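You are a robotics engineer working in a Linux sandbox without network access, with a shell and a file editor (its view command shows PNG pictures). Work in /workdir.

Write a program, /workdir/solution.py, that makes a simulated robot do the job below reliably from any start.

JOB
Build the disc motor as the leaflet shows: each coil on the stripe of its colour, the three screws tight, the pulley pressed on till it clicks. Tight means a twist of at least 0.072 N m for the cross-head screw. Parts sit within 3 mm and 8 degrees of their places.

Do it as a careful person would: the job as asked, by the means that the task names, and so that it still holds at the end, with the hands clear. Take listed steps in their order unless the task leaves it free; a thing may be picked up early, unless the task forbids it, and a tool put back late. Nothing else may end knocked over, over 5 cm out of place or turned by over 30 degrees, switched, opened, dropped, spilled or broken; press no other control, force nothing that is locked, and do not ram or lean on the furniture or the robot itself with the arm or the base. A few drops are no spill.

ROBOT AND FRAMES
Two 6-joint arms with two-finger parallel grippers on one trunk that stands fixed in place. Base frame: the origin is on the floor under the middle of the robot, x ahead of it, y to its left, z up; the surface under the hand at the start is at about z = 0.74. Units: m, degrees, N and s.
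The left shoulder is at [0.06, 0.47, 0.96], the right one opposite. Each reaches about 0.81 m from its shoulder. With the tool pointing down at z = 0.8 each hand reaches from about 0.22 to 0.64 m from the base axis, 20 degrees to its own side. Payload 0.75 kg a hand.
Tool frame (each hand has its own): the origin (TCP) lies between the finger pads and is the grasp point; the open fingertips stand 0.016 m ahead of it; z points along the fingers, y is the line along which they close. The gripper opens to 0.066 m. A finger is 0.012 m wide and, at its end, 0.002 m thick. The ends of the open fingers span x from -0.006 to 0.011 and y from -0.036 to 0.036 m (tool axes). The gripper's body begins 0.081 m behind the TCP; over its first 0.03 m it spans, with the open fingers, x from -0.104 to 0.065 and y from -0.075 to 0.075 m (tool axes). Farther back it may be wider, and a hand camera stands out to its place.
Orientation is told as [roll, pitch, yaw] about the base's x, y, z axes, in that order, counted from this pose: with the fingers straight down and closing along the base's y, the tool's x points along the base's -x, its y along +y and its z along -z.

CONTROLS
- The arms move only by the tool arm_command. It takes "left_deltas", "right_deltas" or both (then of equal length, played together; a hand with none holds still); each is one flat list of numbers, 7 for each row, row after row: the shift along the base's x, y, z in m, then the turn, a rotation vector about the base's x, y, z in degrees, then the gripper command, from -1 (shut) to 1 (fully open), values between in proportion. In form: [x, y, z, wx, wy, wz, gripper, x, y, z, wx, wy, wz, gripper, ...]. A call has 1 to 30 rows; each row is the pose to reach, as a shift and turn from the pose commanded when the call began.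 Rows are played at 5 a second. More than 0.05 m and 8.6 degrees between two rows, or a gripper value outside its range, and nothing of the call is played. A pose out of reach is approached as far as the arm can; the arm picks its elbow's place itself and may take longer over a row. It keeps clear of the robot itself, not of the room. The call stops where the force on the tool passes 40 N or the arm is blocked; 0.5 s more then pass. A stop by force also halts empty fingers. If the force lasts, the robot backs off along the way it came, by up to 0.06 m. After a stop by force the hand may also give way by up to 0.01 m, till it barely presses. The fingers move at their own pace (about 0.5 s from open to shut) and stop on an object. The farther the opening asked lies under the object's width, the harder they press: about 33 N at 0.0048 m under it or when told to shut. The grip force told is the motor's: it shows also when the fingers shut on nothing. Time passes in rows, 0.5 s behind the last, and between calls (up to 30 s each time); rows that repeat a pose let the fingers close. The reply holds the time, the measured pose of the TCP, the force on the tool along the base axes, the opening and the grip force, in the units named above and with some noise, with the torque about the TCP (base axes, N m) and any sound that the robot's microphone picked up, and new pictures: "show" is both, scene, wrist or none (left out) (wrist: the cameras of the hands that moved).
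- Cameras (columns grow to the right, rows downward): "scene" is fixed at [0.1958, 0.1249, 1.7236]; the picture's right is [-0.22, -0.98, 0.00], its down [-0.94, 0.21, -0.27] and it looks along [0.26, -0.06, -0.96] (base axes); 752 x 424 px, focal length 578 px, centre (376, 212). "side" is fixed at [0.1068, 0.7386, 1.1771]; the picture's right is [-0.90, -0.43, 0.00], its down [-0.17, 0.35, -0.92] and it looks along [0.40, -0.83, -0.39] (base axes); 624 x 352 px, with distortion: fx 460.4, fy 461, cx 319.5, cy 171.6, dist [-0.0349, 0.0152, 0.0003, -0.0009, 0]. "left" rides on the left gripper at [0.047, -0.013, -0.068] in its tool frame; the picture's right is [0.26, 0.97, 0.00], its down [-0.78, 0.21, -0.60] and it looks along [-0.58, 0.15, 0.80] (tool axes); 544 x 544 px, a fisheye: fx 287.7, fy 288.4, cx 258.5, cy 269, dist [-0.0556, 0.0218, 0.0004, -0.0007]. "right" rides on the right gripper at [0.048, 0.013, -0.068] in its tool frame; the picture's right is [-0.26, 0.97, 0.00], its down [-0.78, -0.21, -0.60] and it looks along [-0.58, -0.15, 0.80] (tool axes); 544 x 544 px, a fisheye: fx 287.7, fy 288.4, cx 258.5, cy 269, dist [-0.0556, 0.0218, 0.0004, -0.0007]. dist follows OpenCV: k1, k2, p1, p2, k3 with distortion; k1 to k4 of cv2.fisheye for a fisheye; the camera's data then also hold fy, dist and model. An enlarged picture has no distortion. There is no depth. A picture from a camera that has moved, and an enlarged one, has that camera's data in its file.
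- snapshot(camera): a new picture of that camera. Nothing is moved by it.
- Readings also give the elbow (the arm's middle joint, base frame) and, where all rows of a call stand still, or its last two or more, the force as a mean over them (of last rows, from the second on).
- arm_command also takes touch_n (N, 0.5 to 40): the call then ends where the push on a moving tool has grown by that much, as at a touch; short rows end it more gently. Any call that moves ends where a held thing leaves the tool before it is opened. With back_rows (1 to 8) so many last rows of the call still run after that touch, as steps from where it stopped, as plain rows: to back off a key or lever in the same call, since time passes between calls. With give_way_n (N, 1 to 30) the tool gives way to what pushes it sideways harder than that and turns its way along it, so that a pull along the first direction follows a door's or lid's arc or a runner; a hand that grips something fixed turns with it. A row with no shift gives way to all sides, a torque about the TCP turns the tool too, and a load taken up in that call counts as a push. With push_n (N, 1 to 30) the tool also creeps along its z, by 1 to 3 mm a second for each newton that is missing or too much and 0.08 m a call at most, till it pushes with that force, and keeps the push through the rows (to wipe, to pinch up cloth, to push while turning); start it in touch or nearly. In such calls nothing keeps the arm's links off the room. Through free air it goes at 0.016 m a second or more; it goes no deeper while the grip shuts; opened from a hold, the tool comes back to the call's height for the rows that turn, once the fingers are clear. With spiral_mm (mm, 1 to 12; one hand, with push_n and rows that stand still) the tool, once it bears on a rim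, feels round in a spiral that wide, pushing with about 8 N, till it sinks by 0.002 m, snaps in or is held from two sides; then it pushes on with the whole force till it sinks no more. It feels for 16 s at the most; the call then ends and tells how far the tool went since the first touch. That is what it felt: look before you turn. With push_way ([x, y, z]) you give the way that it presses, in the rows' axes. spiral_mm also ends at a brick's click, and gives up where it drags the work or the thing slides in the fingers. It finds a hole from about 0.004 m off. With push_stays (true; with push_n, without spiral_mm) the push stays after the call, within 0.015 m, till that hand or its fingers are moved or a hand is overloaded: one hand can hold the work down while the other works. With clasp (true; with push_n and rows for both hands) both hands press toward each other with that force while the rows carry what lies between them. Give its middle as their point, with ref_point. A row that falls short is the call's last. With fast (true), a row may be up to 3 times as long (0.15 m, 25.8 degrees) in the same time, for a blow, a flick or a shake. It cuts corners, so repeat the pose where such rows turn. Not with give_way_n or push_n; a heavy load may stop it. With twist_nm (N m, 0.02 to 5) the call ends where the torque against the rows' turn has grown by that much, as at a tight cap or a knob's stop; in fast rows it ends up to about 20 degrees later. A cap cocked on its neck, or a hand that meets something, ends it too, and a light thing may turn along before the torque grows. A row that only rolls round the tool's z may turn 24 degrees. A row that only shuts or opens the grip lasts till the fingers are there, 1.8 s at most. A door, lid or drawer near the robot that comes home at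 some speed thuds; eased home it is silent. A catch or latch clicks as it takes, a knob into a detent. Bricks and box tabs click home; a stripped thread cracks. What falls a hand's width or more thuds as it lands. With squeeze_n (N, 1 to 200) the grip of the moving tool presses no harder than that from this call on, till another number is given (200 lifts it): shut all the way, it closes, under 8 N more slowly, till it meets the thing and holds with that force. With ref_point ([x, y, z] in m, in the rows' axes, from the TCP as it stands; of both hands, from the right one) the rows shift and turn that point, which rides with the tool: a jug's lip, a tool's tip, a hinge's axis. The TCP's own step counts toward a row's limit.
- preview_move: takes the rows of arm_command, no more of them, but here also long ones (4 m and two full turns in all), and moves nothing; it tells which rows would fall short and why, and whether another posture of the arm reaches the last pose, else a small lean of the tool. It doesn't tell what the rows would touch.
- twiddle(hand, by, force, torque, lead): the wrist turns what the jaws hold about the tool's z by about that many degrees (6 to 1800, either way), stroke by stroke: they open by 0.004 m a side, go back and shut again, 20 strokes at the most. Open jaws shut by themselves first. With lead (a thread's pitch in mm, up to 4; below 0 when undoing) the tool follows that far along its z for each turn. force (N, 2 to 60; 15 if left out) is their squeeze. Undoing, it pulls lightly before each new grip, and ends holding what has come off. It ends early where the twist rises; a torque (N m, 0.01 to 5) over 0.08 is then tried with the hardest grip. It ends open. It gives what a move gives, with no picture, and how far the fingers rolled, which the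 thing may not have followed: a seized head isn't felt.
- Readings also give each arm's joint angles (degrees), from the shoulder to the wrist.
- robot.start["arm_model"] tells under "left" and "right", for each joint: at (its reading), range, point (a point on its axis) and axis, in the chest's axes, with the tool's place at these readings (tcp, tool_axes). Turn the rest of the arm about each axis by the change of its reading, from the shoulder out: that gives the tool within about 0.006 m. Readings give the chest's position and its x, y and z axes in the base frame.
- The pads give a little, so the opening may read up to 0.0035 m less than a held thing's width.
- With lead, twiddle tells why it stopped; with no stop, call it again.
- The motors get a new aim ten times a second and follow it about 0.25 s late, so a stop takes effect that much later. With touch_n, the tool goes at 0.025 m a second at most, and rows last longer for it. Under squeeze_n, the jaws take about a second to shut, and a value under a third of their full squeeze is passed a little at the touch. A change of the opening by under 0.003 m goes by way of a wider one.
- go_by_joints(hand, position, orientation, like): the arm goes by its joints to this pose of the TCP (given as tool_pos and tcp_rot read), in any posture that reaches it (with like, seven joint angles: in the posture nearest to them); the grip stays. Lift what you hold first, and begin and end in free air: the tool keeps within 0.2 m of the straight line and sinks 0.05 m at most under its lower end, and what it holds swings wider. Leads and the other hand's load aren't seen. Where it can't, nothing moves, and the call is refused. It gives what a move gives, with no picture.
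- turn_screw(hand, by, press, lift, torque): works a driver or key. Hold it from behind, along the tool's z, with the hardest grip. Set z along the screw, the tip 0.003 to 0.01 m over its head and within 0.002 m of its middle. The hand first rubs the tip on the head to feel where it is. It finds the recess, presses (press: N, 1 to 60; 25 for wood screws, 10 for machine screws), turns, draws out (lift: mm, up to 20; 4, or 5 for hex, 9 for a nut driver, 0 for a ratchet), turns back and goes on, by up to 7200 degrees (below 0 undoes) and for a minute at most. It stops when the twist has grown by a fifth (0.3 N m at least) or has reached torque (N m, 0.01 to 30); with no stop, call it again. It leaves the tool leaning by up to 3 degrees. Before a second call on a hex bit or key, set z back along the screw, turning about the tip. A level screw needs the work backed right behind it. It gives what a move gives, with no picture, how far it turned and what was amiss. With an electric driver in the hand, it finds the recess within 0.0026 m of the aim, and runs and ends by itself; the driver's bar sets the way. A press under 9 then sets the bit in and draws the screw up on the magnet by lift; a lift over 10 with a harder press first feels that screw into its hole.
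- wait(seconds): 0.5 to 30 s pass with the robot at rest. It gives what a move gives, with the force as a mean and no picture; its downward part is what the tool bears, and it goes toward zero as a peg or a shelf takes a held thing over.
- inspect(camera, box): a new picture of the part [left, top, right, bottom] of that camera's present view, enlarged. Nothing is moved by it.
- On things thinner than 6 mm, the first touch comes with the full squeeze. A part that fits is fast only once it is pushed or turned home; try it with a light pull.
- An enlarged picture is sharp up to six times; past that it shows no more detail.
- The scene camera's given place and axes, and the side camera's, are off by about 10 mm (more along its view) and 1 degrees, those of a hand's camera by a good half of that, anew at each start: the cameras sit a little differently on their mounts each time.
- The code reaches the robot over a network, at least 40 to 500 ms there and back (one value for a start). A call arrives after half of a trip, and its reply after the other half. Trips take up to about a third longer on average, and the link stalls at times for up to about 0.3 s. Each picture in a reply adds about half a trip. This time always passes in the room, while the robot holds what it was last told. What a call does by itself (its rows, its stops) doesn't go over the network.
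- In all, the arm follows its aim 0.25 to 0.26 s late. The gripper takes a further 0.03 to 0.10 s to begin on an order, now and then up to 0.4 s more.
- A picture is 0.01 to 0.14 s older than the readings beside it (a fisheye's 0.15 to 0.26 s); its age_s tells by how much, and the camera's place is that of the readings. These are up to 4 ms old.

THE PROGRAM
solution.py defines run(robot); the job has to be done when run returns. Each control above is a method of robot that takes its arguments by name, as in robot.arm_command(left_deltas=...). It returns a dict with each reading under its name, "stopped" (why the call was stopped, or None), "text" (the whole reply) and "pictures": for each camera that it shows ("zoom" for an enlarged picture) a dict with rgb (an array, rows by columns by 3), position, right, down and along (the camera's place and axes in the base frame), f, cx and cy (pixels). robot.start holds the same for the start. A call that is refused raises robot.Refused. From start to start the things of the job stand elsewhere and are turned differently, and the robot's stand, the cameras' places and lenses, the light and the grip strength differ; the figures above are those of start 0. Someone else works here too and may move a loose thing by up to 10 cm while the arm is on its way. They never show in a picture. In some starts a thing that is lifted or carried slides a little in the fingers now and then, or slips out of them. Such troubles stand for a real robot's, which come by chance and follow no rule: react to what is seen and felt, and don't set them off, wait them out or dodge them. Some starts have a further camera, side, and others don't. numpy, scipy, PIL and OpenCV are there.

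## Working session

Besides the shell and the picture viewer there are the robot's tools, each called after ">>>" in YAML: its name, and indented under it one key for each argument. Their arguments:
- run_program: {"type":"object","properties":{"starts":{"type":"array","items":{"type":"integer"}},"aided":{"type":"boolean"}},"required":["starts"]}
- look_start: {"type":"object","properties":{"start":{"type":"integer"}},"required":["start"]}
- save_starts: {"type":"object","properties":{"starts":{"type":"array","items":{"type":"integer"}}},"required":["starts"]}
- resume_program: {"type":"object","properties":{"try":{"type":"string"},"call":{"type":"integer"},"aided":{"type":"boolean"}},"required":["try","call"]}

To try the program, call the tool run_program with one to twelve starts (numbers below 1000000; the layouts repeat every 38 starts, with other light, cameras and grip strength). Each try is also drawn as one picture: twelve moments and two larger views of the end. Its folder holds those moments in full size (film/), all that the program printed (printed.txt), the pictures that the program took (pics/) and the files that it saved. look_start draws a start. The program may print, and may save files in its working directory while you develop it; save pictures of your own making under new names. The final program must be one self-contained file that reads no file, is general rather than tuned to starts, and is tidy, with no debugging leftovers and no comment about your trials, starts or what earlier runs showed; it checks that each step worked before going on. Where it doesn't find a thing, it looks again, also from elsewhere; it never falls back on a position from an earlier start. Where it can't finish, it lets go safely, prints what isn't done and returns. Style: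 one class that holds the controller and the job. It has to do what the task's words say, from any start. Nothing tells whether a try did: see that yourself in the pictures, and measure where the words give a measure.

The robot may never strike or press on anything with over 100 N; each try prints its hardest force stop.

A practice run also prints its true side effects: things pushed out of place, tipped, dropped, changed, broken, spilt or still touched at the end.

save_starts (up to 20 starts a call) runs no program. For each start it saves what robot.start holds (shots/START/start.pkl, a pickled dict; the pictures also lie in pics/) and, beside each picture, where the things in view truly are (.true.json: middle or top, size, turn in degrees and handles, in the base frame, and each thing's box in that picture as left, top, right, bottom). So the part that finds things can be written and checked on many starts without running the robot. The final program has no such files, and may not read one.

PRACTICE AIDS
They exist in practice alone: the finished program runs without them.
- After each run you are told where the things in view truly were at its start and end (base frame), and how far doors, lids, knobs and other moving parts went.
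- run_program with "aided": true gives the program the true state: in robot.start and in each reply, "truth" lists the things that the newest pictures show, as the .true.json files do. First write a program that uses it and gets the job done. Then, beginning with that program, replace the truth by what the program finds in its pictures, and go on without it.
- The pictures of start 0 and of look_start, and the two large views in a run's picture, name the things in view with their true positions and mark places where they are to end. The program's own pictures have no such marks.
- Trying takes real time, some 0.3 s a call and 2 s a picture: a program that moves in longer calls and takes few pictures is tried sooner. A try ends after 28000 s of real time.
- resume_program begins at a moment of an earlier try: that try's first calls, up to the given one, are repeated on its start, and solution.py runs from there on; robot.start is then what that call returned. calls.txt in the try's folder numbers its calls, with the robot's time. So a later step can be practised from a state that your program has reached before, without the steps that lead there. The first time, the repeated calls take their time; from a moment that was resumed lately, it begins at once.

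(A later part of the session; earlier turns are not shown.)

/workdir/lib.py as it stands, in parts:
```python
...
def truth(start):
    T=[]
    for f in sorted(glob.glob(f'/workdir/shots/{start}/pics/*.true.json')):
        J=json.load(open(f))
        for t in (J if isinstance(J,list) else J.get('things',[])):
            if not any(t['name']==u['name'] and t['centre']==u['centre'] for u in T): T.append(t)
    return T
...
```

```bash
cd /workdir; cat src/m_motion.py src/n_look.py
```

```text
# ---------------------------------------------------------------------------------------------------- the robot


class Setback(Exception):
    pass


class MotorBuilder:
    """Moves the two arms, keeps track of the kit and does the job."""

    def __init__(self, robot):
        self.robot = robot
        self.arms = [make_arm(hand, robot.start) for hand in ("right", "left")]
        self.base = None
        self.stripes = (ANY,) * 6
        self.things = []
        self.fixed = np.zeros((0, 3))
        self.views = []

    # ------------------------------------------------------------------------------------------------ moving

    def call(self, name, **arguments):
        reply = getattr(self.robot, name)(**arguments)
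        for arm in self.arms if "right_tool_pos" in reply else ():
            arm.read, arm.gap = read_pose(reply, arm.hand), reply[arm.hand + "_finger_gap"] * 1000
        return reply

    def send(self, arm, aims, openings, **options):
        """Plays rows to these commanded poses, in as many calls as that takes."""
        rows, last = [], arm.aim
        for aim, opening in zip(aims, openings):
            d = offset(aim, last)
            n = int(max(np.linalg.norm(d[:3]) / 47, np.degrees(np.linalg.norm(d[3:])) / 8.3)) + 1
            rows += [(nudge(last, d * k / n), opening) for k in range(1, n + 1)]
            last = aim
        while True:
            deltas = []
            while rows and len(deltas) < 30 and np.linalg.norm(offset(rows[0][0], arm.aim)[3:]) < 2.9:
                last, opening = rows.pop(0)
                d = offset(last, arm.aim)
                deltas.append([*d[:3] / 1000, *np.degrees(d[3:]), np.clip(2 * opening / OPEN - 1, -1, 1)])
            reply = self.call("arm_command", **{arm.hand + "_deltas": np.ravel(deltas).tolist()}, **options)
            arm.aim, arm.opening = last, opening
            if reply["stopped"]:
                self.take_over(arm)
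            if reply["stopped"] or not rows:
                return reply

    def take_over(self, arm):
        """Gives the arm a commanded pose that is known, which that at the start or after a stop is not."""
        arm.aim = aim_for(arm, joints(arm, arm.read))
        self.call("go_by_joints", hand=arm.hand, position=(arm.aim[:3, 3] / 1000).tolist(),
                  orientation=Rotation.from_matrix(arm.aim[:3, :3] @ FINGERS_DOWN).as_euler("xyz", degrees=True).tolist())

    def play(self, arm, path, opening=None, free=True, urge=1.0, **options):
        """Goes through these joint readings, each joint aimed ahead by its friction, and then lets the joints rest so
        that they don't creep on. In free air it learns the sag."""
        start = anchor = joints(arm, arm.read)
        way, aims = np.zeros(6), []
        for q in path:
            moves = abs(q - anchor) > 2e-4
            way, anchor = np.where(moves, np.sign(q - anchor), way), np.where(moves, q, anchor)
            aims.append(aim_for(arm, q, way * urge))
        aims += [aims[-1], aim_for(arm, path[-1])]
        reply = self.send(arm, aims, [arm.opening if opening is None else opening] * len(aims), **options)
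        if free and not reply["stopped"]:
            behind = np.clip(path[-1] - joints(arm, arm.read), -0.008, 0.008) * (abs(path[-1] - start) > 0.012)
            arm.sag = np.clip(0.9 * arm.sag + 0.25 * behind, -0.008, 0.008)
        return reply

    def eased(self, arm, path, pace):
        """Rows along a fine path of joint readings: at most pace mm each, and shorter at both ends."""
        path = np.array(path)
        tools = [frames(arm, q)[0] for q in path]
        steps = np.array([offset(b, a) for a, b in zip(tools, tools[1:])])
        run = np.r_[0, np.cumsum(np.maximum(np.linalg.norm(steps[:, :3], axis=1), 300 * np.linalg.norm(steps[:, 3:], axis=1)))]
        marks = [0.0]
        while marks[-1] < run[-1] or len(marks) < 2:
            left = run[-1] - marks[-1]
            marks.append(marks[-1] + min(pace, pace / 3 + marks[-1], 0.6 * left + pace / 12, left))
        return list(np.array([np.interp(marks[1:], run, column) for column in path.T]).T)

    def line(self, arm, goal, start=None):
        start = tool_of(arm) if start is None else start
        return [joints_for(arm, nudge(start, offset(goal, start) * k / 8)) for k in range(9)]

    def glide(self, arm, goal, pace=12, **options):
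        """Moves the tool along a straight line."""
        return self.play(arm, self.eased(arm, self.line(arm, goal), pace), **options)

    def rates(self, arm, point):
        """How a point of the tool's frame shifts with each of the three big joints."""
        tool, points, axes = frames(arm, joints(arm, arm.read))
        return footing(arm, arm.errors)[:3, :3] @ np.cross(axes, apply(tool, point) - points).T[:, :3]

    def step(self, arm, turned, **options):
        """Turns the three big joints by so much from where they read."""
        return self.play(arm, [joints(arm, arm.read) + np.r_[turned, 0, 0, 0]], **options)

    def settle(self, arm, point, target, aside, heights, tries=6):
        """Brings a point of the tool's frame to within aside of the arc that the shoulder would take it along to the
        target, between two heights over it. A joint that sticks is urged harder."""
        urge = np.ones(6)
        for k in range(tries + 1):
            rates, now, before = self.rates(arm, point), apply(tool_of(arm), point), joints(arm, arm.read)[:3]
            turned = np.linalg.solve(rates, target - now)
            slide = rates[:2] - np.outer(rates[:2, 1], rates[2]) / rates[2, 1]
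            misses, height = np.linalg.norm(slide, axis=0) * abs(turned), now[2] + rates[2, 2] * turned[2] - target[2]
            good = np.linalg.norm(misses) < aside * (1 + 0.08 * k) and heights[0] < now[2] - target[2] < heights[1]
            if good or k == tries:
                return good
            turned[1] = 0 if heights[0] < height < heights[1] else turned[1] + np.mean(heights) / rates[2, 1]
            turned[::2] *= misses[::2] > aside / 2
            self.step(arm, turned, urge=urge)
            share = (joints(arm, arm.read)[:3] - before) * turned / np.maximum(turned ** 2, 1e-12)
            self.note('     settle', rates @ turned, misses, share, urge[:3])
            urge[:3] = np.where((turned != 0) & (share < 0.35), urge[:3] + (0.9, 0.15, 0.3), 1)

    def dip(self, arm, point, target, **options):
        """Lowers a point of the tool's frame to the target's height by the shoulder alone."""
        drop = target[2] - apply(tool_of(arm), point)[2]
        self.step(arm, [0, drop / self.rates(arm, point)[2, 1], 0], free=False, **options)
        return apply(tool_of(arm), point) - target

    def grip(self, arm, *openings, **options):
        """Takes the fingers through these openings, with the arm at rest."""
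        return self.send(arm, [arm.aim] * len(openings), openings, **options)

    def obstacles(self, without=()):
        loose = [apply(t.at, t.kind.dots) for t in self.things if t.at is not None and not any(t is w for w in without)]
        return np.concatenate([self.fixed] + loose)

    def room(self, arm, tool, obstacles, gap=None):
        """The least clearance of the hand, with what it holds, at a pose."""
        load = hull(apply(arm.hold, arm.held.kind.hull.corners)) if arm.held else None
        return min(clearance(self.base, obstacles, tool, arm.gap if gap is None else gap, load))

    def lifted(self, arm, tool, height):
        """The joint readings for a tool raised to a height, and drawn in or out as far as the arm needs for that."""
        tool = shifted(tool, UP * max(0.0, height - tool[2, 3]))
        inward = unit((arm.shoulder - tool[:3, 3]) * (1, 1, 0))
        options = [joints_for(arm, shifted(tool, inward * d)) for d in (0, 8, 16, 25, 40, 60, -20, -40)]
        return next((q for q in options if freedom(q) > 0), options[0])

    def travel(self, arm, goal, opening=None):
        """Goes to a pose in free air, over whatever stands between."""
        start, obstacles = tool_of(arm), self.obstacles([arm.held])
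        gap = arm.gap if opening is None else max(arm.gap, opening)
        ends, best = (joints(arm, arm.read), joints_for(arm, goal)), None
        for height in (0, 810, 840, 870, 900, 940, 990):
            corners = [ends[0], self.lifted(arm, start, height), self.lifted(arm, goal, height), ends[1]]
            legs = [np.linspace(a, b, 2 + int(np.abs(b - a).max() / 0.035)) for a, b in zip(corners, corners[1:])]
            least = min(self.room(arm, true_tool(arm, q), obstacles, gap) for q in legs[1]) if self.base is not None else 99
            if best is None or least > best[0] + 1:
                best = least, np.concatenate(legs)
            if least > 14:
                break
        reply = self.play(arm, self.eased(arm, best[1], 38), opening)
        if reply["stopped"]:
            raise Setback("the %s arm was stopped on its way: %s" % (arm.hand, reply["stopped"]))

    def park(self, arm):
        """Takes an arm out of the other's way."""
        side = np.sign(arm.shoulder[1])
        goal = pose(tool_axes(0, 0), (400, side * 490, 980))
        if span(tool_of(arm)[:3, 3], goal[:3, 3]) > 50:
            self.travel(arm, goal)

    def take_turn(self, arm):
        self.park(next(other for other in self.arms if other is not arm))

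    # ------------------------------------------------------------------------------------------------ looking

    def look(self, arm, point=None, radius=None):
        """A picture from the hand's camera; with a point, one enlarged to that radius around it."""
        if point is None:
            picture = self.call("snapshot", camera=arm.hand)["pictures"][arm.hand]
        else:
            whole = make_view(self.robot.start["pictures"][arm.hand], 1)
            whole.at = tool_of(arm) @ true_camera(arm)
            half = int(np.clip(whole.focal[0] * radius / np.linalg.norm(point - whole.at[:3, 3]), 46, 170))
            u, v = np.clip(project(whole, point), half, whole.size - half).astype(int).tolist()
            picture = self.call("inspect", camera=arm.hand, box=[u - half, v - half, u + half, v + half])["pictures"]["zoom"]
        view = make_view(picture, arm.white)
        read = shifted(arm.read, view.told[:3, 3] - apply(arm.read, arm.camera[:3, 3]))
        view.arm, view.q, view.gap, view.lens = arm, joints(arm, read), arm.gap, inv(read @ arm.camera) @ view.told
        return register(arm, view)

    def viewpoint(self, arm, point, distance, taste):
        """A pose from which the hand's camera has a point in plain sight, the best by taste(tool, joints)."""
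        sight = true_camera(arm)[:3, 3] + unit((-0.22, -0.004 * arm.camera[1, 3], 1)) * distance
        options = []
        for aside, tilt, spin in product((0, -35, 35), range(-10, 70, 10), range(-150, 180, 30)):
            rot = tool_axes(heading(point - arm.shoulder) + aside, tilt, spin)
            tool = pose(rot, point - rot @ sight)
            q = joints_for(arm, tool)
            if freedom(q) > 2:
                options.append((strain(q) / 2 + taste(tool, q), tool))
        obstacles = self.obstacles([arm.held])
        for _, tool in sorted(options, key=lambda option: option[0]):
            if self.room(arm, tool, obstacles, OPEN) > 18:
                return tool
        return None

    def sight_fingers(self, arm, view):
        found = fit(finger_shape(view.gap), view.tool, [view_with(view, screens=np.zeros((0, 3, 3)))], firmness(8, 1),
                    (3, 1.5, 0.8) if any(s.q is None for s in arm.sightings) else (12, 7, 4, 2, 0.8), 300)
        if found.score > 0.45:
            arm.sightings.append(sighting(view, found, np.eye(4), firmness(0.3, 0.4)))
        return found

    def sight_base(self, arm, view, guess=None):
        """Fits the base and its board in a view, and learns the arm's errors from that."""
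        shape, firm = base_shape(self.stripes), firmness(15, 4)
        found = fit(shape, self.base if guess is None else guess, [view], firm, (18, 9, 4, 2), 300)
        if found.score < 0.55 and span(view.at[:3, 3], self.base[:3, 3]) < 260:
            other = find_base(view)
            near = span(other.at[:3, 3], self.base[:3, 3]) < 60 and angle(other.at[:3, 0], self.base[:3, 0]) < 15
            found = other if near and other.score > found.score else found
        arm.sightings = [s for s in arm.sightings if s.q is not view.q]
        self.note('base', arm.hand, found.score, found.count, offset(found.at, self.base) * DEG)
        if found.score > 0.45 and found.count > 120:
            found = fit(joined(shape, board_shape()), found.at, [view], firm, (4, 1.5), 900)
            arm.sightings.append(sighting(view, found, self.base, firmness(0.3, 0.15), view.q))
        calibrate(arm)

    def find_board(self):
        for x, y, tilt in ((330, 170, 5), (400, 260, 10), (300, 130, 15)):
            views = []
            for arm in self.arms:
                self.travel(arm, pose(tool_axes(0, tilt), (x, y * np.sign(arm.shoulder[1]), 1010)), OPEN)
            for arm in self.arms:
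                view = self.look(arm)
                arm.white = view.white = rough_white(view)
                self.sight_fingers(arm, view)
                calibrate(arm)
                views.append(register(arm, view))
            finds = [find_base(view) for view in views]
            best = max(finds, key=lambda found: found.score * min(1, found.count / 250))
            if best.score > 0.4:
                self.base = spun(heading(best.at[:3, 0]), (*best.at[:2, 3], BOARD))
                self.fixed = apply(self.base, dots(joined(base_shape(), fixtures_shape()), 3))
                for view, found in zip(views, finds):
                    near = found.score > 0.4 and span(found.at[:3, 3], best.at[:3, 3]) < 60
                    self.sight_base(view.arm, view, found.at if near else None)
                return views
        raise Setback("the motor's base is nowhere to be seen")

    def survey(self):
        """Calibrates both arms on the base, and takes pictures of all that lies on and around the board."""
        for arm in self.arms:
            self.take_over(arm)
        self.views = self.find_board()
        for arm in self.arms[::-1]:
            self.take_turn(arm)
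            side = np.sign(arm.shoulder[1])
            stops = [((0, 0), 210, -100), ((0, 0), 210, 20), ((0, 0), 210, 110), ((110, 90), 270, None), ((-120, 90), 270, None),
                     ((-120, 280), 270, None), ((110, 280), 270, None)]
            for k, ((x, y), distance, spin) in enumerate(stops):
                def taste(tool, q):
                    steep = angle(tool[:3, 2], -UP) / 25
                    return steep ** 2 + (angle(tool[:3, 0], -X) / 40 if spin is None else (np.degrees(q[5]) - spin) / 25) ** 2
                tool = self.viewpoint(arm, self.base[:3, 3] + (x, side * y, 0), distance, taste)
                if tool is not None:
                    self.travel(arm, tool, (30, 10, OPEN)[min(k, 2)])
                    view = self.look(arm)
                    if k < 3:
                        self.sight_fingers(arm, view)
                    self.sight_base(arm, view)
                    self.views.append(view)
            own = [register(arm, view) for view in self.views if view.arm is arm]
            arm.white = board_white(own, self.base)
            for view in own:
                self.sight_base(arm, register(arm, view))
        for view in self.views:
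            register(view.arm, view)
```

```bash
cd /workdir; cat src/o_take.py src/p_put.py dev.py xh.py lib.py; cat x1.py; cat sh.py ed.py
```

```text
    # ------------------------------------------------------------------------------------------------ taking

    def effort(self, arm, tool):
        if tool[2, 2] > -0.4:
            return math.inf
        q = joints_for(arm, tool)
        return strain(q) + (angle(tool[:3, 2], -UP) / 30) ** 2 if freedom(q) > 3 else math.inf

    def crowding(self, tool, gap, obstacles):
        """What it costs that the hand comes near to things at a pose and on its way there."""
        near = np.min([clearance(self.base, obstacles, tool @ pose(None, -UP * back), gap) for back in (0, 15)], axis=0)
        if near[0] < 0.5 or near[1] < 3:
            return math.inf
        return (max(0, 3.5 - near[0]) / 1.5) ** 2 + (max(0, 12 - near[1]) / 4) ** 2

    def plan(self, thing, seats, arms=None):
        """The best way to take a thing up and set it on one of the seats, if there is any."""
        kind, obstacles, options = thing.kind, self.obstacles([thing]), []
        for arm, grip, pitch in product(arms or self.arms, kind.grips, range(-kind.pitches, kind.pitches + 1, 5)):
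            ends = []
            for places in ([thing.at], seats):
                tools = [place @ spun(way) @ holding(grip, pitch) for place in places for way in turns(kind)]
                costs = [(self.effort(arm, tool), k) for k, tool in enumerate(tools)]
                ends.append([(cost, tools[k], places[k // len(turns(kind))]) for cost, k in sorted(costs) if cost < 40])
            if all(ends):
                extra = (pitch / 40) ** 2 + grip.cost
                options.append((extra + ends[0][0][0] / 2 + ends[1][0][0], extra, arm, grip, ends))
        best = Record(cost=math.inf)
        for least, extra, arm, grip, ends in sorted(options, key=lambda option: option[0]):
            if least >= best.cost:
                break
            take = min(((cost / 2 + self.crowding(tool, grip.width + play, obstacles) + (14 - play) / 8, tool, play)
                        for cost, tool, _ in ends[0][:8] for play in (14, 8)), key=lambda option: option[0])
            put = min(((cost + self.crowding(shifted(tool, UP * 3), grip.width + 5, obstacles), tool, seat)
                       for cost, tool, seat in ends[1][:8]), key=lambda option: option[0])
            if extra + take[0] + put[0] < best.cost:
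                best = Record(cost=extra + take[0] + put[0], arm=arm, grip=grip, tool=take[1], opening=grip.width + take[2],
                              put=put[1], seat=put[2])
        return best

    def measure(self, thing, views, searches=(4, 2, 1)):
        """Fits a thing near the pose in which it is believed to be, and stands it upright where it nearly is."""
        shape = thing.kind.shape
        found = fit(shape, thing.at, views, firmness(4, 6), searches, 300)
        if angle(found.at[:3, 2], UP) < 5:
            upright = pose(swing(found.at[:3, 2], UP) @ found.at[:3, :3], found.at[:3, 3])
            again = fit(shape, upright, views, firmness(2, (0.3, 0.3, 10)), searches[-1:], 300, shifted(upright, UP * (thing.at[2, 3] - upright[2, 3])))
            if again.score > found.score - 0.04:
                return again
        return found

    def take(self, thing, plan):
        """Picks a thing up as planned; false if it isn't where it was, or doesn't come along."""
        arm, kind = plan.arm, thing.kind
        back = pose(None, -UP * (plan.grip.depth + kind.top - plan.grip.at[2, 3] + 22))
        self.take_turn(arm)
        self.travel(arm, plan.tool @ back, OPEN)
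        view = self.look(arm, thing.at[:3, 3], kind.radius + 16)
        found = self.measure(thing, [view])
        self.note('take', kind.name, arm.hand, found.score, found.count, offset(found.at, thing.at) * DEG)
        if found.score < 0.35:
            return False
        tool = lined_up(kind, found.at, thing.at) @ inv(thing.at) @ plan.tool
        thing.at, point = found.at, TIP - UP * plan.grip.depth
        self.glide(arm, shifted(tool, UP * 0.5), opening=plan.opening)
        self.settle(arm, point, apply(tool, point), 1.0, (-1.6, 1.2))
        self.note(' at grip', (apply(tool_of(arm), point) - apply(tool, point)), offset(tool_of(arm), tool)[3:] * 57.3)
        self.grip(arm, plan.grip.width + 3, 0)
        arm.held, arm.hold = thing, inv(tool_of(arm)) @ thing.at
        arm.hold[:3, 3] -= Y * apply(arm.hold, plan.grip.at[:3, 3] * (kind is PLATE, 0, 1))[1] * (kind is not PLATE)
        arm.width = arm.gap
        self.glide(arm, shifted(tool_of(arm), UP * 30))
        self.note(' gap', arm.width, arm.gap, plan.grip.width)
        if abs(arm.gap - plan.grip.width + 1) > 3.5:
            arm.held = None
            return False
        return True

    # ------------------------------------------------------------------------------------------------ fitting

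    def covered(self, view, without=None):
        """The view with the parts that are already in, and the one in the hand, among what hides things in it."""
        arm = view.arm
        faces = [apply(t.at, t.kind.shape.faces) for t in self.things if t.done and t is not without]
        if arm.held and arm.held is not without:
            faces.append(apply(view.tool @ arm.hold, arm.held.kind.shape.faces))
        return view_with(view, screens=np.concatenate([view.screens] + faces))

    def sight_hold(self, arm):
        """Measures how the hand holds its part."""
        kind = arm.held.kind
        view = self.look(arm, apply(tool_of(arm), arm.hold[:3, 3]), kind.radius + 6)
        pivot = pose(None, TIP - UP * 3)
        guesses = [view.tool @ pivot @ pose(turn(Y, pitch), UP * slid) @ inv(pivot) @ arm.hold
                   for pitch, slid in ((0, 0), (4, 1.5), (-4, 1.5), (4, -1.5), (-4, -1.5), (12, 0), (-12, 0))]
        found = best_fit(kind.shape, guesses, [view], firmness((2, 0.7, 2), (2, 4, 2), view.tool[:3, :3]), (3, 1.6, 0.9), 400)
        self.note(' hold', found.score, found.count, offset(inv(view.tool) @ found.at, arm.hold) * DEG)
        if found.score > 0.3:
            arm.hold = inv(view.tool) @ found.at
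        return found

    def sight_work(self, arm):
        """Where the base is, as this hand sees it from where it stands."""
        view = self.covered(self.look(arm))
        found = fit(joined(base_shape(self.stripes), fixtures_shape()), self.base, [view], firmness(3, 0.7), (5, 2.5, 1.2), 900)
        self.note(' work', found.score, found.count, offset(found.at, self.base) * DEG)
        return found.at

    def enter(self, arm, seat, entry):
        """One try at getting the held part into the mouth of its seat, which lies entry higher."""
        point = apply(arm.hold, UP * arm.held.kind.foot)
        mouth = apply(seat, UP * (arm.held.kind.foot + entry))
        goal = shifted(seat, UP * (entry + 4)) @ inv(arm.hold)
        if angle(goal[:3, 2], tool_of(arm)[:3, 2]) > 1.2 or angle(goal[:3, 0], tool_of(arm)[:3, 0]) > 1.5 or np.linalg.norm(
                goal[:3, 3] - tool_of(arm)[:3, 3]) > 6:
            self.glide(arm, goal)
        ok = self.settle(arm, point, mouth - UP * 0.5, 0.55, (2, 7))
        self.note(' over', ok, apply(tool_of(arm), point) - mouth, offset(tool_of(arm), goal)[3:] * 57.3)
        depth = min(entry - 1, 2.5)
        for more in (1.5, 4):
            miss = self.dip(arm, point, mouth - UP * (depth + more)) - UP * (depth + more)
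            self.note('   dip', miss, np.array(self.reply[arm.hand + '_wrist_force']))
            if miss[2] < -depth:
                return True
        self.glide(arm, shifted(tool_of(arm), UP * 7))
        return False

    def lower(self, arm, seat, until):
        """Takes the held part down till it is so high over its seat or goes no further; gives its height then."""
        point, foot = apply(arm.hold, UP * arm.held.kind.foot), apply(seat, UP * arm.held.kind.foot)
        height = aim = apply(tool_of(arm), point)[2] - foot[2]
        while height > until and height - aim < 5:
            aim = max(min(aim, height) - 4, aim - 6)
            turned = np.linalg.solve(self.rates(arm, point), foot + UP * max(aim, height - 4) - apply(tool_of(arm), point))
            self.step(arm, turned + (0, min(0, aim - height + 4) / self.rates(arm, point)[2, 1], 0), free=False)
            height = apply(tool_of(arm), point)[2] - foot[2]
            self.note('   low', float(aim), apply(tool_of(arm), point) - foot, np.array(self.reply[arm.hand + '_wrist_force']))
        return height

    def insert(self, arm, plan, entry, until=2.0, host=None):
        thing = arm.held
        kind, local = thing.kind, inv(self.base) @ plan.seat
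        seat = lined_up(kind, plan.seat, plan.put @ arm.hold)
        self.travel(arm, shifted(seat, UP * (entry + 14)) @ inv(arm.hold))
        for attempt in range(6):
            self.sight_hold(arm)
            seat = lined_up(kind, (host or self.sight_work)(arm) @ local, tool_of(arm) @ arm.hold)
            if self.enter(arm, seat, entry):
                break
        self.lower(arm, seat, until)
        self.grip(arm, arm.gap + 3.5, arm.gap + 7)
        arm.held = None
        self.glide(arm, tool_of(arm) @ pose(None, -UP * 35))
        self.grip(arm, OPEN)
        thing.at, thing.done = seat, True
        view = self.look(arm, seat[:3, 3], kind.radius + 16)
        found = fit(kind.shape, seat, [self.covered(view, thing)], firmness(3, 5), (4, 2, 1), 300)
        thing.at = found.at
        self.note(' after', found.score, found.count, offset(found.at, seat) * DEG)


import pickle, time, traceback, sys, copy
np.set_printoptions(precision=2, suppress=True, linewidth=170)
DEG = np.array([1, 1, 1, 57.296, 57.296, 57.296])


class Dev(MotorBuilder):
    def __init__(self, robot):
        self.n, self.notes, self.shots, self.calls, self.t = 0, open('notes.txt', 'w'), [], [], 0
        self.pic0 = {k: v for k, v in robot.start.get('pictures', {}).items()}
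        if RESUME:
            self.robot = robot
            vars(self).update(pickle.load(open(RESUME, 'rb')))
            robot.start['pictures'] = pickle.load(open(RESUME.rsplit('/', 1)[0] + '/pic0.pkl', 'rb'))
            self.pic0 = robot.start['pictures']; self.shots = []; self.calls = []
            for a in self.arms:
                if hasattr(a, 'way'): a.sag = np.zeros(6); del a.way
            for t in self.things: t.kind = next(k for k in [*COILS.values(), BEARING, SLEEVE, PULLEY, SCREW, ROTOR, PLATE] if k.name == t.kind.name)
        else:
            MotorBuilder.__init__(self, robot)
        pickle.dump(self.pic0, open('pic0.pkl', 'wb'))

    def note(self, *a):
        print('%d t%.0f' % (self.n, self.t), *[round(x, 2) if isinstance(x, float) else x for x in a], file=self.notes, flush=True)

    def call(self, name, **k):
        r = MotorBuilder.call(self, name, **k)
        self.n += 1; self.t = r.get('time_s', self.t); self.reply = {a: b for a, b in r.items() if a != 'pictures'}
        self.calls.append((self.n, name, k, self.reply, [a.aim for a in self.arms]))
        if r.get('stopped') or 'sound' in r or 'heard' in r.get('text', ''):
            self.note('STOP/SOUND', name, r.get('stopped'), [l for l in r['text'].split('\n') if 'sound' in l or 'heard' in l])
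        return r

    def look(self, arm, *a, **k):
        v = MotorBuilder.look(self, arm, *a, **k)
        v.n = self.n; self.shots.append(v); return v

    def checkpoint(self, tag):
        state = {k: v for k, v in vars(self).items() if k not in ('robot', 'notes', 'shots', 'calls', 'pic0', 'views')}
        state['views'] = []
        pickle.dump(state, open('state_%d.pkl' % self.n, 'wb')); self.note('CHECKPOINT', tag)

    def dump(self):
        shots = [{**{k: x for k, x in vars(v).items() if k not in ('rgb', 'arm')}, 'hand': v.arm.hand} for v in self.shots]
        pickle.dump(dict(shots=shots, calls=self.calls, base=self.base, arms=self.arms, things=self.things, stripes=self.stripes), open('log.pkl', 'wb'))


def run(robot):
    d = Dev(robot); t0, c0 = time.time(), time.process_time()
    try:
        experiment(d)
    except Exception:
        traceback.print_exc()
    d.dump(); print('real %.0f cpu %.0f' % (time.time() - t0, time.process_time() - c0))



def truth_things(d, truth):
    """Dev only: things from the truth, relative to the base."""
    T = truth
    b = [np.array(t['centre']) * 1000 - (41, -190, 0) for t in T if 'plate' in t['name']] + [np.array(t['centre']) * 1000 + (30, 0, 0) for t in T if 'board' in t['name']]
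    b = np.r_[b[0][:2], 749]; out = []
    for t in T:
        kind = next((k for key, k in (('red coil', COILS[RED]), ('yellow coil', COILS[YELLOW]), ('blue coil', COILS[BLUE]), ('bearing', BEARING), ('sleeve', SLEEVE),
                     ('pulley', PULLEY), ('head screw', SCREW), ('rotor', ROTOR), ('plate', PLATE)) if key in t['name']), None)
        if kind is None: continue
        c = np.array(t['centre']) * 1000 - b
        if kind is PLATE: at = spun(0, (25, -190, 14))
        elif kind is ROTOR: at = spun(0, c + (0, 0, -11))
        else: at = spun(t['yaw'], c)
        thing = Record(kind=kind, at=d.base @ at, done=False, tilt=t['tilt'])
        if kind is not PLATE:
            tilts = [(t['tilt'], w) for w in range(0, 360, 30)] if t['tilt'] else [(0, 0)]
            yaws = range(0, 180, 30) if kind.period else (0, 15, 30) if kind is ROTOR else (0,)
            views = sorted([v for v in d.views if in_frame(v, project(v, thing.at[:3, 3]), 20) and unhidden(v.screens, v.at[:3, 3], thing.at[None, :3, 3])[0]], key=lambda v: np.linalg.norm(v.at[:3, 3] - thing.at[:3, 3]))[:3]
            f = best_fit(kind.shape, [pose(turn(polar(1, w), a) @ turn(UP, y), thing.at[:3, 3]) for a, w in tilts for y in yaws], views, firmness(1, 10 if t['tilt'] else (.5, .5, 30)), (5, 4, 3), 100)
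            thing.at = f.at
        out.append(thing); d.note('thing', kind.name, (inv(d.base) @ thing.at)[:3, 3].round(), thing.at[:3, 2], t['tilt'])
    return out
def txt(r): return [l for l in r['text'].split('\n') if not any(k in l for k in ('_tool_pos','_tcp_rot','joint ang','elbow','chest','left_','time_s','finger_'))]
BOSS=placed(lathe([(2.96, 5.51), (2.96, 0), (10.5, 0), (10.5, 5.51), (2.96, 5.51)], PLAIN, 24),spun(0,(0,0,-5.5)))
HEAD=lathe([(0,5.9),(4.68, 5.9), (4.68, 8.3), (4.43, 9.4), (3.79, 10), (3.02, 10), (0, 7)], ANY, 24, quiet=(0, 2,3,6))
def see(d,arm,h):
    view=d.look(arm,d.seat[:3,3],20)
    mouth=shifted(d.seat,UP*5.9)
    b=fit(BOSS,mouth,[view_with(view,screens=np.r_[view.screens,apply(shifted(d.seat,UP*h),SCREW.shape.faces)])],firmness((2,2,.3),.3),(3,1.5,.7),300)
    seat=shifted(b.at,-UP*5.9)
    fs=[fit(HEAD,shifted(seat,UP*z),[view],firmness((.2,.2,1),1),(1,.6),200) for z in np.arange(0,8,1.)]
    f=max(fs,key=lambda f:f.score)
    d.note('screw',b.score,(b.at-mouth)[:3,3],f.score,f.count,(inv(seat)@f.at)[:3,3],np.array([g.score for g in fs])); return f.at
def roll(d,arm,by,opening,hold=0,pace=23.5,**k):
    n=int(abs(by)/pace)+1; z=arm.aim[:3,2]
    rows=[[0,0,0,*(z*by*min(1,i/n)),2*opening/OPEN-1] for i in range(1,n+1+hold)]
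    r=d.call('arm_command',**{arm.hand+'_deltas':np.ravel(rows).tolist()},**k)
    arm.aim=arm.aim@spun(by); arm.opening=opening
    q=joints(arm,arm.read)
    d.note('roll',int(by),'q6',np.degrees(q[5]),'gap',arm.gap,'F',r[arm.hand+'_finger_force'],'tq',float(np.array(r[arm.hand+'_wrist_torque'])@z),'lag',np.degrees(joints(arm,arm.aim)-q)[3:],apply(tool_of(arm),d.point)-d.head,np.array(r[arm.hand+'_wrist_force']),[k for k in r if 'mean' in k])
    if r['stopped']: d.take_over(arm)
    return r
import os
os.environ.setdefault('OMP_NUM_THREADS','1'); os.environ.setdefault('OPENBLAS_NUM_THREADS','1')
import glob,json,pickle,sys,time
_s=''.join(open(_f).read() for _f in sorted(glob.glob('/workdir/src/[a-y]_*.py'))); open('/workdir/v/all.py','w').write(_s); exec(compile(_s,'/workdir/v/all.py','exec'))
np.set_printoptions(precision=2,suppress=True,linewidth=170)
def load(path,white=(100,105,108)):
    path=path[:-4] if path.endswith('.png') else path
    c=json.load(open(path+'.json')); c['rgb']=cv2.imread(path+'.png')[...,::-1]
    v=make_view(c,np.array(white,float)); v.raw=c['rgb']; return v
def draw(v,shape,at,img=None,sc=1,gamma=1):
    if img is None: img=cv2.resize(((getattr(v,'raw',v.rgb)[...,::-1]/255.)**gamma*255).astype('u1'),None,fx=sc,fy=sc,interpolation=cv2.INTER_CUBIC)
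    t=trace(shape,at,v,3,1500)
    if t:
      for p,s in zip(t.pixels,pulls(t,at,1.)[0].max(1)):
        cv2.circle(img,tuple((((p+.5)*sc-.5)*16).astype(int)),10,(0,255,0) if s>0.3 else (255,0,255),-1,cv2.LINE_AA,4)
    return img
def crop(v,shape,at,size=300,half=None,gamma=.7,centre=None):
    p=project(v,apply(at,shape.ends[:,0])); c=(p.max(0)+p.min(0))/2 if centre is None else project(v,centre); h=half or max(20,(p.max(0)-p.min(0)).max()*.7)
    sc=size/2/h; M=np.array([[sc,0,size/2-c[0]*sc],[0,sc,size/2-c[1]*sc]])
    img=cv2.warpAffine(((getattr(v,'raw',v.rgb)[...,::-1]/255.)**gamma*255).astype('u1'),M,(size,size),flags=cv2.INTER_CUBIC)
    t=trace(shape,at,v,3,500)
    if t:
      for q,s in zip(t.pixels,pulls(t,at,1.)[0].max(1)):
        cv2.circle(img,tuple(((M@np.r_[q,1])*16).astype(int)),9,(0,255,0) if s>0.3 else (255,0,255),-1,cv2.LINE_AA,4)
    return img
def tile(ims,cols,path='/workdir/v/a.png',labels=None):
    ims=[i.copy() for i in ims]
    for i,l in zip(ims,labels or []): cv2.putText(i,str(l),(3,14),0,.45,(0,255,255),1,cv2.LINE_AA)
    ims+=[np.zeros_like(ims[0])]*(-len(ims)%cols)
    cv2.imwrite(path,np.vstack([np.hstack(ims[i:i+cols]) for i in range(0,len(ims),cols)]))
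DEG=np.array([1,1,1,57.296,57.296,57.296])
def bundle(build,p,fixed,groups,searches=(8,5,3,3),firm=firmness(20,10),wd=0.3):
    """groups: list of [views, pose]; fits the dimensions p"""
    names=[k for k in p if k not in fixed]; p=dict(p); n=len(names); poses=[g[1] for g in groups]
    for srch in searches:
        s=build(p); poses=[fit(s,a,g[0],firm,(srch,),600,g[1]).at for a,g in zip(poses,groups)]
        D=[(build({**p,k:p[k]+0.01}).ends-s.ends)/0.01 for k in names]
        N=n+6*len(groups); x=np.zeros(N); T=[]
        for i,(g,a) in enumerate(zip(groups,poses)):
            for v in g[0]:
                t=trace(s,a,v,srch,600)
                if not t: continue
                S=slopes(t,a); J=np.zeros((len(S),N)); J[:,n+6*i:n+6*i+6]=S
                for j,d in enumerate(D): J[:,j]=(((d[t.edge,0]*(1-t.share[:,None])+d[t.edge,1]*t.share[:,None])@a[:3,:3].T)*S[:,:3]).sum(1)
                T.append((t,J))
        for sp in np.geomspace(srch/2,0.8,8):
            H=np.zeros((N,N)); H[:n,:n]=np.eye(n)*wd; H[n:,n:]=np.kron(np.eye(len(groups)),firm); g=-H@x
            for t,J in T:
                m=t.found-(J@x)[:,None]; pu=t.strength*np.exp(-.5*(m/sp)**2); to=pu.sum(1); W=J.T/(to+.15)/sp**2
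                H+=W*to@J; g+=W@(pu*m).sum(1)
            x+=np.linalg.solve(H,g)
        for j,k in enumerate(names): p[k]+=x[j]
        poses=[nudge(a,x[n+6*i:n+6*i+6]) for i,a in enumerate(poses)]
    sd=np.sqrt(np.diag(np.linalg.inv(H)))
    print(' '.join(f'{k}={p[k]:.2f}({sd[j]:.2f})' for j,k in enumerate(names)))
    return p,poses

def getrun(run):
    run=glob.glob('/workdir/runs/'+run+'*')[0]; L=Record(**pickle.load(open(run+'/log.pkl','rb'))); L.dir=run
    files=[f for f in sorted(glob.glob(run+'/pics/*.png'),key=lambda f:int(f.split('/')[-1].split('_')[0])) if '/000_' not in f]
    L.views=[]
    for s,f in zip(L.shots,files[len(files)-len(L.shots):]):
        v=Record(**s); v.raw=cv2.imread(f)[...,::-1]; v.rgb=cv2.GaussianBlur(v.raw.astype(np.float32),(0,0),.8); v.file=f
        v.arm=[a for a in L.arms if a.hand==s['hand']][0]; L.views.append(v)
    return L
def truth(start):
    T=[]
    for f in sorted(glob.glob(f'/workdir/shots/{start}/pics/*.true.json')):
        J=json.load(open(f))
        for t in (J if isinstance(J,list) else J.get('things',[])):
            if not any(t['name']==u['name'] and t['centre']==u['centre'] for u in T): T.append(t)
    return T
def base_of(start):
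    T=truth(start)
    for key,d in (('board',(-30,0)),('plate',(41,-190)),('screwdriver',(-115,-239))):
        for t in T:
            if key in t['name']: return np.array([t['centre'][0]*1000-d[0],t['centre'][1]*1000-d[1],749])
def plot(series,size=(330,260),title=''):
    im=np.full((size[1],size[0],3),255,'u1'); A=np.concatenate([np.c_[x,y] for x,y in series]); lo,hi=A.min(0),A.max(0); hi=np.maximum(hi,lo+1e-6)
    f=lambda p:((p-lo)/(hi-lo)*(size[0]-50,-(size[1]-45))+(40,size[1]-20))
    for (x,y),c in zip(series,[(200,0,0),(0,0,200),(0,140,0),(0,140,200),(140,0,140),(0,0,0)]*9):
        P=f(np.c_[x,y]).astype(np.int32); cv2.polylines(im,[P],False,c,1,cv2.LINE_AA); [cv2.circle(im,tuple(map(int,p)),2,c,-1) for p in P]
    for t,p in (('%.2f'%lo[0],(35,size[1]-4)),('%.2f'%hi[0],(size[0]-45,size[1]-4)),('%.2f'%lo[1],(0,size[1]-20)),('%.2f'%hi[1],(0,30)),(title,(60,14))): cv2.putText(im,t,p,0,.4,(0,0,0),1,cv2.LINE_AA)
    return im
def experiment(d):
    d.survey()
    for a in d.arms: d.note(a.hand, a.errors*np.r_[[57.3]*6,DEG,DEG], a.white)
    d.checkpoint('survey')
exec(open('/workdir/lib.py').read())
L=getrun(sys.argv[1]); ks=[int(a) for a in sys.argv[4:]] or range(len(L.views)); w=int(sys.argv[3])
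V=[v for v in L.views if v.n in ks] if sys.argv[4:] else L.views
tile([cv2.resize(((v.raw[...,::-1]/255.)**.75*255).astype('u1'),(w,w),interpolation=cv2.INTER_AREA) for v in V],int(sys.argv[2]),labels=[v.n for v in V])
def sub(path,old,new):
    path='/workdir/'+path; s=open(path).read(); assert old in s,(path,old); open(path,'w').write(s.replace(old,new))
def between(path,a,b,new):
    path='/workdir/'+path; s=open(path).read(); i=s.index(a); j=s.index(b,i) if b else len(s); open(path,'w').write(s[:i]+new+s[j:])
```

```bash
cd /workdir; ls runs | tail -15; for s in 1 5 8 9 13 14 16 19 21 22; do echo == $s; grep -E "^.{0,12}base|fingers" runs/028_start$s/notes.txt | cut -c1-170 | head -30; done | head -120
```

```text
023_start0
024_start0
025_start0
026_start0
027_start0
028_start1
028_start13
028_start14
028_start16
028_start19
028_start21
028_start22
028_start5
028_start8
028_start9
== 1
6 t7 base right 0.75 429 [ 0.12  0.03  5.18 -3.13 -2.72 -0.09]
6 t7 base left 0.77 135 [ -5.01  26.5  -13.37   2.09  -1.98  -2.28]
9 t15 base left 0.76 396 [-11.79 -12.12  -0.97   0.06   0.23  -2.  ]
11 t20 base left 0.72 319 [-0.08 -0.23  0.82 -0.4   0.3  -0.33]
13 t25 base left 0.72 391 [ 0.27 -0.5   0.14  0.21  0.28 -0.14]
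15 t32 base left 0.78 431 [-0.07 -1.36  0.51 -0.4  -0.15 -0.16]
17 t35 base left 0.77 113 [ 0.44 -0.42 -0.53 -0.38 -0.08 -0.26]
19 t38 base left 0.84 47 [ 1.67 -1.54 -0.93 -1.14 -1.13  1.27]
21 t41 base left 0.8 405 [ 1.02 -4.28 -2.49 -0.5   0.41 -1.26]
21 t41 base left 0.78 126 [-0.22  0.83  1.36 -0.46 -0.77  0.44]
21 t41 base left 0.76 393 [-0.3   0.09 -0.06  0.05 -0.18  0.08]
21 t41 base left 0.72 315 [-0.31  0.37  0.32 -0.14  0.1  -0.13]
21 t41 base left 0.72 391 [ 0.14 -0.04  0.25  0.2   0.18 -0.08]
21 t41 base left 0.79 431 [ 0.14  0.13 -0.34 -0.25 -0.11 -0.11]
21 t41 base left 0.75 110 [ 0.13 -0.57 -0.23 -0.49  0.05 -0.36]
21 t41 base left 0.73 49 [ 0.33 -0.19 -3.08 -4.88  2.07  3.14]
21 t41 base left 0.82 405 [ 1.04 -3.77 -3.14 -0.4   0.4  -1.29]
24 t52 base right 0.81 426 [-8.38 -2.14 -4.42 -2.54 -0.86  0.01]
26 t57 base right 0.81 415 [-1.15 -0.35 -0.3  -0.29  0.29  0.07]
28 t62 base right 0.83 452 [-0.68 -0.52 -0.02 -0.01  0.08  0.05]
30 t67 base right 0.81 439 [-0.52 -0.06  0.41  0.05 -0.    0.12]
32 t70 base right 0.75 287 [-0.22 -0.02  0.1   0.01  0.17  0.05]
34 t73 base right 0.77 183 [ 0.06 -1.01 -0.2   0.09  0.03 -0.09]
36 t77 base right 0.57 72 [ 8.13 -1.88  8.07 -1.33 -0.92 -2.67]
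36 t77 base right 0.76 424 [-0.24  0.01 -0.14 -0.1  -0.06 -0.07]
36 t77 base right 0.8 425 [ 0.05 -0.14  0.09 -0.17 -0.27 -0.03]
36 t77 base right 0.81 414 [ 0.21  0.22 -0.03 -0.09  0.06 -0.01]
36 t77 base right 0.83 449 [-0.14 -0.34  0.06 -0.01  0.02  0.06]
36 t77 base right 0.81 438 [-0.03 -0.    0.39 -0.05 -0.16  0.1 ]
36 t77 base right 0.75 287 [-0.09  0.22 -0.04  0.32 -0.03  0.1 ]
== 5
6 t5 base right 0.75 276 [ 0.37  0.13  1.93  0.5  -2.31 -0.06]
6 t5 base left 0.44 39 [  1.31 -17.67  -9.96  10.81   4.31  -1.01]
9 t13 base left 0.73 410 [ -4.17 -21.36   4.71  -4.09   1.94   1.53]
11 t19 base left 0.67 340 [ 0.02  3.59  0.08 -3.38  2.43  2.07]
13 t24 base left 0.71 418 [-0.56 -2.1   1.13 -1.46  0.23 -0.81]
15 t30 base left 0.71 421 [ 1.13 -2.49  2.85 -0.38 -0.61 -0.06]
17 t33 base left 0.68 142 [-1.95 -6.42  0.1  -0.71  0.06 -0.55]
19 t36 base left 0.72 25 [-1.42 -2.35 -1.94 -1.49  0.23  1.5 ]
21 t39 base left 0.58 139 [  9.99 -16.56  -1.97 -12.27  10.82  -0.08]
21 t39 base left 0.68 13 [-2.34  0.33  1.64 -1.45 -0.93  0.29]
21 t39 base left 0.73 412 [0.4  0.47 0.2  0.29 0.07 0.04]
21 t39 base left 0.67 342 [-0.91  0.64 -0.79  0.23  0.11 -0.03]
21 t39 base left 0.71 418 [ 0.05 -0.73  0.46 -0.09  0.12 -0.06]
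21 t39 base left 0.71 425 [ 0.21  0.36 -0.31 -0.03 -0.19 -0.01]
21 t39 base left 0.68 142 [-0.   -0.99 -0.33 -0.44 -0.19 -0.31]
21 t39 base left 0.71 25 [-1.08 -3.52 -3.29 -1.67  0.53  1.24]
21 t39 base left 0.0 0 [0. 0. 0. 0. 0. 0.]
24 t49 base right 0.83 425 [  3.41 -10.55   0.63  -0.45  -0.38  -0.19]
26 t54 base right 0.81 378 [-0.35 -2.76  0.03 -0.5  -0.31 -0.31]
28 t59 base right 0.82 440 [-0.63  0.03  0.5   0.02 -0.19  0.  ]
30 t64 base right 0.82 437 [-0.1   0.88  1.68  0.51  0.14  0.12]
32 t67 base right 0.74 165 [ 0.18  0.09  0.41  0.48 -0.73 -0.12]
34 t70 base right 0.67 17 [ 0.62 -0.98  2.74  1.97  0.42 -1.16]
36 t73 base right 0.0 0 [0. 0. 0. 0. 0. 0.]
36 t73 base right 0.76 272 [ 0.68  0.46 -1.38  0.5  -0.5   0.11]
36 t73 base right 0.82 426 [ 0.24  0.05 -0.19 -0.12  0.01 -0.06]
36 t73 base right 0.8 379 [ 0.04 -0.16 -0.26 -0.01  0.06 -0.05]
36 t73 base right 0.82 442 [-0.25 -0.    0.15  0.04 -0.22 -0.01]
36 t73 base right 0.81 438 [-0.13 -0.14  0.67  0.25  0.02  0.11]
36 t73 base right 0.74 166 [ 0.26  0.21  0.28  0.66 -0.7  -0.02]
== 8
6 t6 base right 0.71 271 [ 0.09  0.09  5.37  0.53 -2.36  0.09]
6 t6 base left 0.75 178 [-2.87  2.38 -7.52  2.86 -1.35 -3.73]
9 t14 base left 0.79 389 [ 0.26 -7.58 -1.29  2.02 -1.31 -3.17]
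11 t20 base left 0.75 369 [-1.77 -0.45 -0.33 -0.31  0.52 -0.33]
13 t24 base left 0.75 420 [-0.01 -0.13  0.46  0.05  0.05 -0.06]
15 t30 base left 0.75 425 [ 0.27  0.05 -1.41 -0.1  -0.37 -0.01]
17 t33 base left 0.75 227 [-0.76  0.01  0.98 -0.12  0.22 -0.14]
19 t36 base left 0.78 23 [ 0.86 -1.84 -4.1  -1.61  1.26  1.31]
21 t39 base left 0.0 0 [0. 0. 0. 0. 0. 0.]
21 t39 base left 0.73 177 [-1.71  2.46  2.63  0.24  0.21  0.37]
21 t39 base left 0.78 387 [ 0.13 -0.21 -0.11 -0.03 -0.09 -0.09]
21 t39 base left 0.75 367 [-0.11  0.19 -0.02 -0.02  0.07  0.02]
21 t39 base left 0.75 420 [-0.06  0.16  0.24  0.13  0.06 -0.  ]
21 t39 base left 0.75 427 [ 0.3  -0.36 -0.67 -0.11 -0.3   0.01]
21 t39 base left 0.74 228 [-0.61  0.08  0.73 -0.11  0.24 -0.15]
21 t39 base left 0.76 23 [ 0.64 -1.58 -4.9  -1.91  2.11  1.58]
21 t39 base left 0.0 0 [0. 0. 0. 0. 0. 0.]
24 t49 base right 0.76 428 [ 1.36 -5.87 -5.34 -0.37 -1.21 -0.27]
26 t55 base right 0.77 407 [-0.12 -0.85 -0.58 -0.3  -0.27 -0.16]
28 t60 base right 0.77 453 [-0.12  0.74  0.06 -0.23 -0.28 -0.02]
30 t64 base right 0.75 439 [-1.22 -1.18 -0.83  0.09 -0.01  0.17]
32 t67 base right 0.72 227 [-0.01 -0.12  0.03  0.77 -0.5   0.09]
34 t70 base right 0.7 160 [ 0.62 -1.12  2.5   0.48  0.03 -0.04]
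36 t74 base right 0.76 306 [-0.17 -0.06  3.15  1.28  1.71  1.25]
36 t74 base right 0.71 271 [-0.26 -0.05  0.5   0.38  0.02  0.11]
36 t74 base right 0.77 428 [ 0.19  0.06 -0.17 -0.07  0.22  0.01]
36 t74 base right 0.77 410 [ 0.24 -0.11 -0.51 -0.05 -0.12 -0.13]
36 t74 base right 0.77 453 [ 0.05  0.61 -0.09 -0.15 -0.15 -0.01]
36 t74 base right 0.75 441 [-0.41 -0.43 -0.4   0.06  0.13  0.21]
36 t74 base right 0.72 226 [ 0.03  0.23  0.08  0.74 -0.33  0.13]
== 9
6 t7 base right 0.8 145 [-6.97 36.02 13.9   4.29  1.73  8.77]
6 t7 base left 0.77 166 [-0.25  0.25 -2.77  0.73 -1.24  0.02]
9 t16 base left 0.81 365 [17.23 11.67  1.72 -0.51 -1.92  0.29]
11 t21 base left 0.79 354 [ 2.43 -0.35 -0.3   0.54 -1.35  0.59]
13 t26 base left 0.77 425 [-0.84 -0.89 -0.35 -0.26 -0.07 -0.13]
15 t32 base left 0.79 436 [-2.19  3.06 -3.11  0.02 -0.02  0.1 ]
17 t36 base left 0.75 227 [ 1.41 -0.62 -2.01 -0.09 -0.78 -0.01]
19 t39 base left 0.71 22 [-0.11  0.34 -2.97 -1.94  2.64  0.79]
21 t43 base left 0.0 0 [0. 0. 0. 0. 0. 0.]
21 t43 base left 0.77 166 [ 0.8  -0.52 -0.83 -0.6  -0.84  0.11]
21 t43 base left 0.81 364 [ 0.02  0.1   0.07 -0.21 -0.11 -0.03]
21 t43 base left 0.79 356 [ 0.1  -0.03  0.2  -0.03  0.04 -0.02]
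21 t43 base left 0.76 424 [-0.03 -0.09 -0.08  0.12 -0.04  0.  ]
21 t43 base left 0.79 435 [ 0.05 -0.13 -0.24 -0.14 -0.19  0.05]
21 t43 base left 0.75 227 [ 1.39 -0.46 -1.89 -0.08 -0.76 -0.01]
21 t43 base left 0.72 23 [ 0.33 -0.2  -2.48 -1.57  1.76  0.54]
21 t43 base left 0.0 0 [0. 0. 0. 0. 0. 0.]
24 t53 base right 0.8 412 [ 12.51 -10.24  -2.16   2.05   1.78   5.74]
26 t59 base right 0.79 348 [ 1.11 -0.87 -0.98  1.54  1.35  2.4 ]
28 t64 base right 0.81 420 [-0.38  0.15  0.29  0.23 -0.14  0.13]
30 t69 base right 0.79 440 [ 0.41  0.96  0.97  0.44 -0.23  0.29]
32 t72 base right 0.75 244 [-1.11 -0.27  0.51  0.16  0.38  0.07]
34 t76 base right 0.75 17 [-0.65 -2.    1.41  2.74  0.35 -1.51]
36 t79 base right 0.0 0 [0. 0. 0. 0. 0. 0.]
36 t79 base right 0.79 154 [-0.53 -0.3   1.    0.69  0.28  0.03]
36 t79 base right 0.8 411 [ 0.14  0.34 -0.23 -0.18  0.09 -0.07]
```

```bash
cd /workdir; python3 sh.py 028_start1 4 400; python3 - <<'E'
exec(open('/workdir/lib.py').read())
for t in truth(1): print({k:t[k] for k in t if k not in('box',)})
E
```

```text
{'name': 'red coil', 'centre': [0.598, -0.107, 0.755], 'size': [0.026, 0.024, 0.019], 'yaw': -47.0, 'tilt': 31, 'foot_top_z': [0.738, 0.772]}
{'name': 'yellow coil', 'centre': [0.529, 0.207, 0.749], 'size': [0.026, 0.024, 0.019], 'yaw': -85.0, 'tilt': 0, 'foot_top_z': [0.74, 0.759]}
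{'name': 'blue coil', 'centre': [0.6, 0.012, 0.755], 'size': [0.026, 0.024, 0.019], 'yaw': 17.0, 'tilt': 25, 'foot_top_z': [0.739, 0.77]}
{'name': 'red coil', 'centre': [0.513, 0.103, 0.758], 'size': [0.026, 0.024, 0.019], 'yaw': -94.0, 'tilt': 0, 'foot_top_z': [0.749, 0.768]}
{'name': 'yellow coil', 'centre': [0.614, 0.093, 0.753], 'size': [0.026, 0.024, 0.019], 'yaw': 93.0, 'tilt': 90, 'foot_top_z': [0.736, 0.771]}
{'name': 'blue coil', 'centre': [0.358, 0.001, 0.758], 'size': [0.026, 0.024, 0.019], 'yaw': -94.0, 'tilt': 0, 'foot_top_z': [0.749, 0.768]}
{'name': 'ball bearing', 'centre': [0.415, -0.055, 0.761], 'size': [0.03, 0.03, 0.009], 'yaw': -90.0, 'tilt': 0, 'foot_top_z': [0.757, 0.766]}
{'name': 'ball bearing', 'centre': [0.355, -0.055, 0.761], 'size': [0.03, 0.03, 0.009], 'yaw': -90.0, 'tilt': 0, 'foot_top_z': [0.757, 0.766]}
{'name': 'black magnet rotor', 'centre': [0.421, 0.1, 0.791], 'size': [0.1, 0.1, 0.083], 'yaw': -180.0, 'tilt': 0, 'foot_top_z': [0.749, 0.833]}
{'name': 'brass spacer sleeve', 'centre': [0.428, -0.303, 0.755], 'size': [0.018, 0.018, 0.013], 'yaw': 77.0, 'tilt': 0, 'foot_top_z': [0.749, 0.762]}
{'name': 'three-armed end plate', 'centre': [0.521, -0.36, 0.768], 'size': [0.131, 0.117, 0.01], 'yaw': -90.0, 'tilt': 0, 'foot_top_z': [0.763, 0.773]}
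{'name': 'cross-head screw', 'centre': [0.316, -0.308, 0.759], 'size': [0.009, 0.009, 0.02], 'yaw': 175.0, 'tilt': 0, 'foot_top_z': [0.749, 0.769]}
{'name': 'cross-head screw', 'centre': [0.397, -0.02, 0.759], 'size': [0.009, 0.009, 0.02], 'yaw': -72.0, 'tilt': 0, 'foot_top_z': [0.749, 0.769]}
{'name': 'orange pulley', 'centre': [0.292, -0.031, 0.748], 'size': [0.032, 0.032, 0.016], 'yaw': -89.0, 'tilt': 0, 'foot_top_z': [0.74, 0.756]}
{'name': 'stubby screwdriver', 'centre': [0.365, -0.409, 0.797], 'size': [0.095, 0.036, 0.033], 'yaw': -84.0, 'tilt': 83, 'foot_top_z': [0.748, 0.847], 'handles': [[0.365, -0.405, 0.823]]}
{'name': 'motor base', 'centre': [0.471, -0.17, 0.78], 'size': [0.15, 0.169, 0.063], 'yaw': -90.0, 'tilt': 0, 'foot_top_z': [0.749, 0.812]}
```

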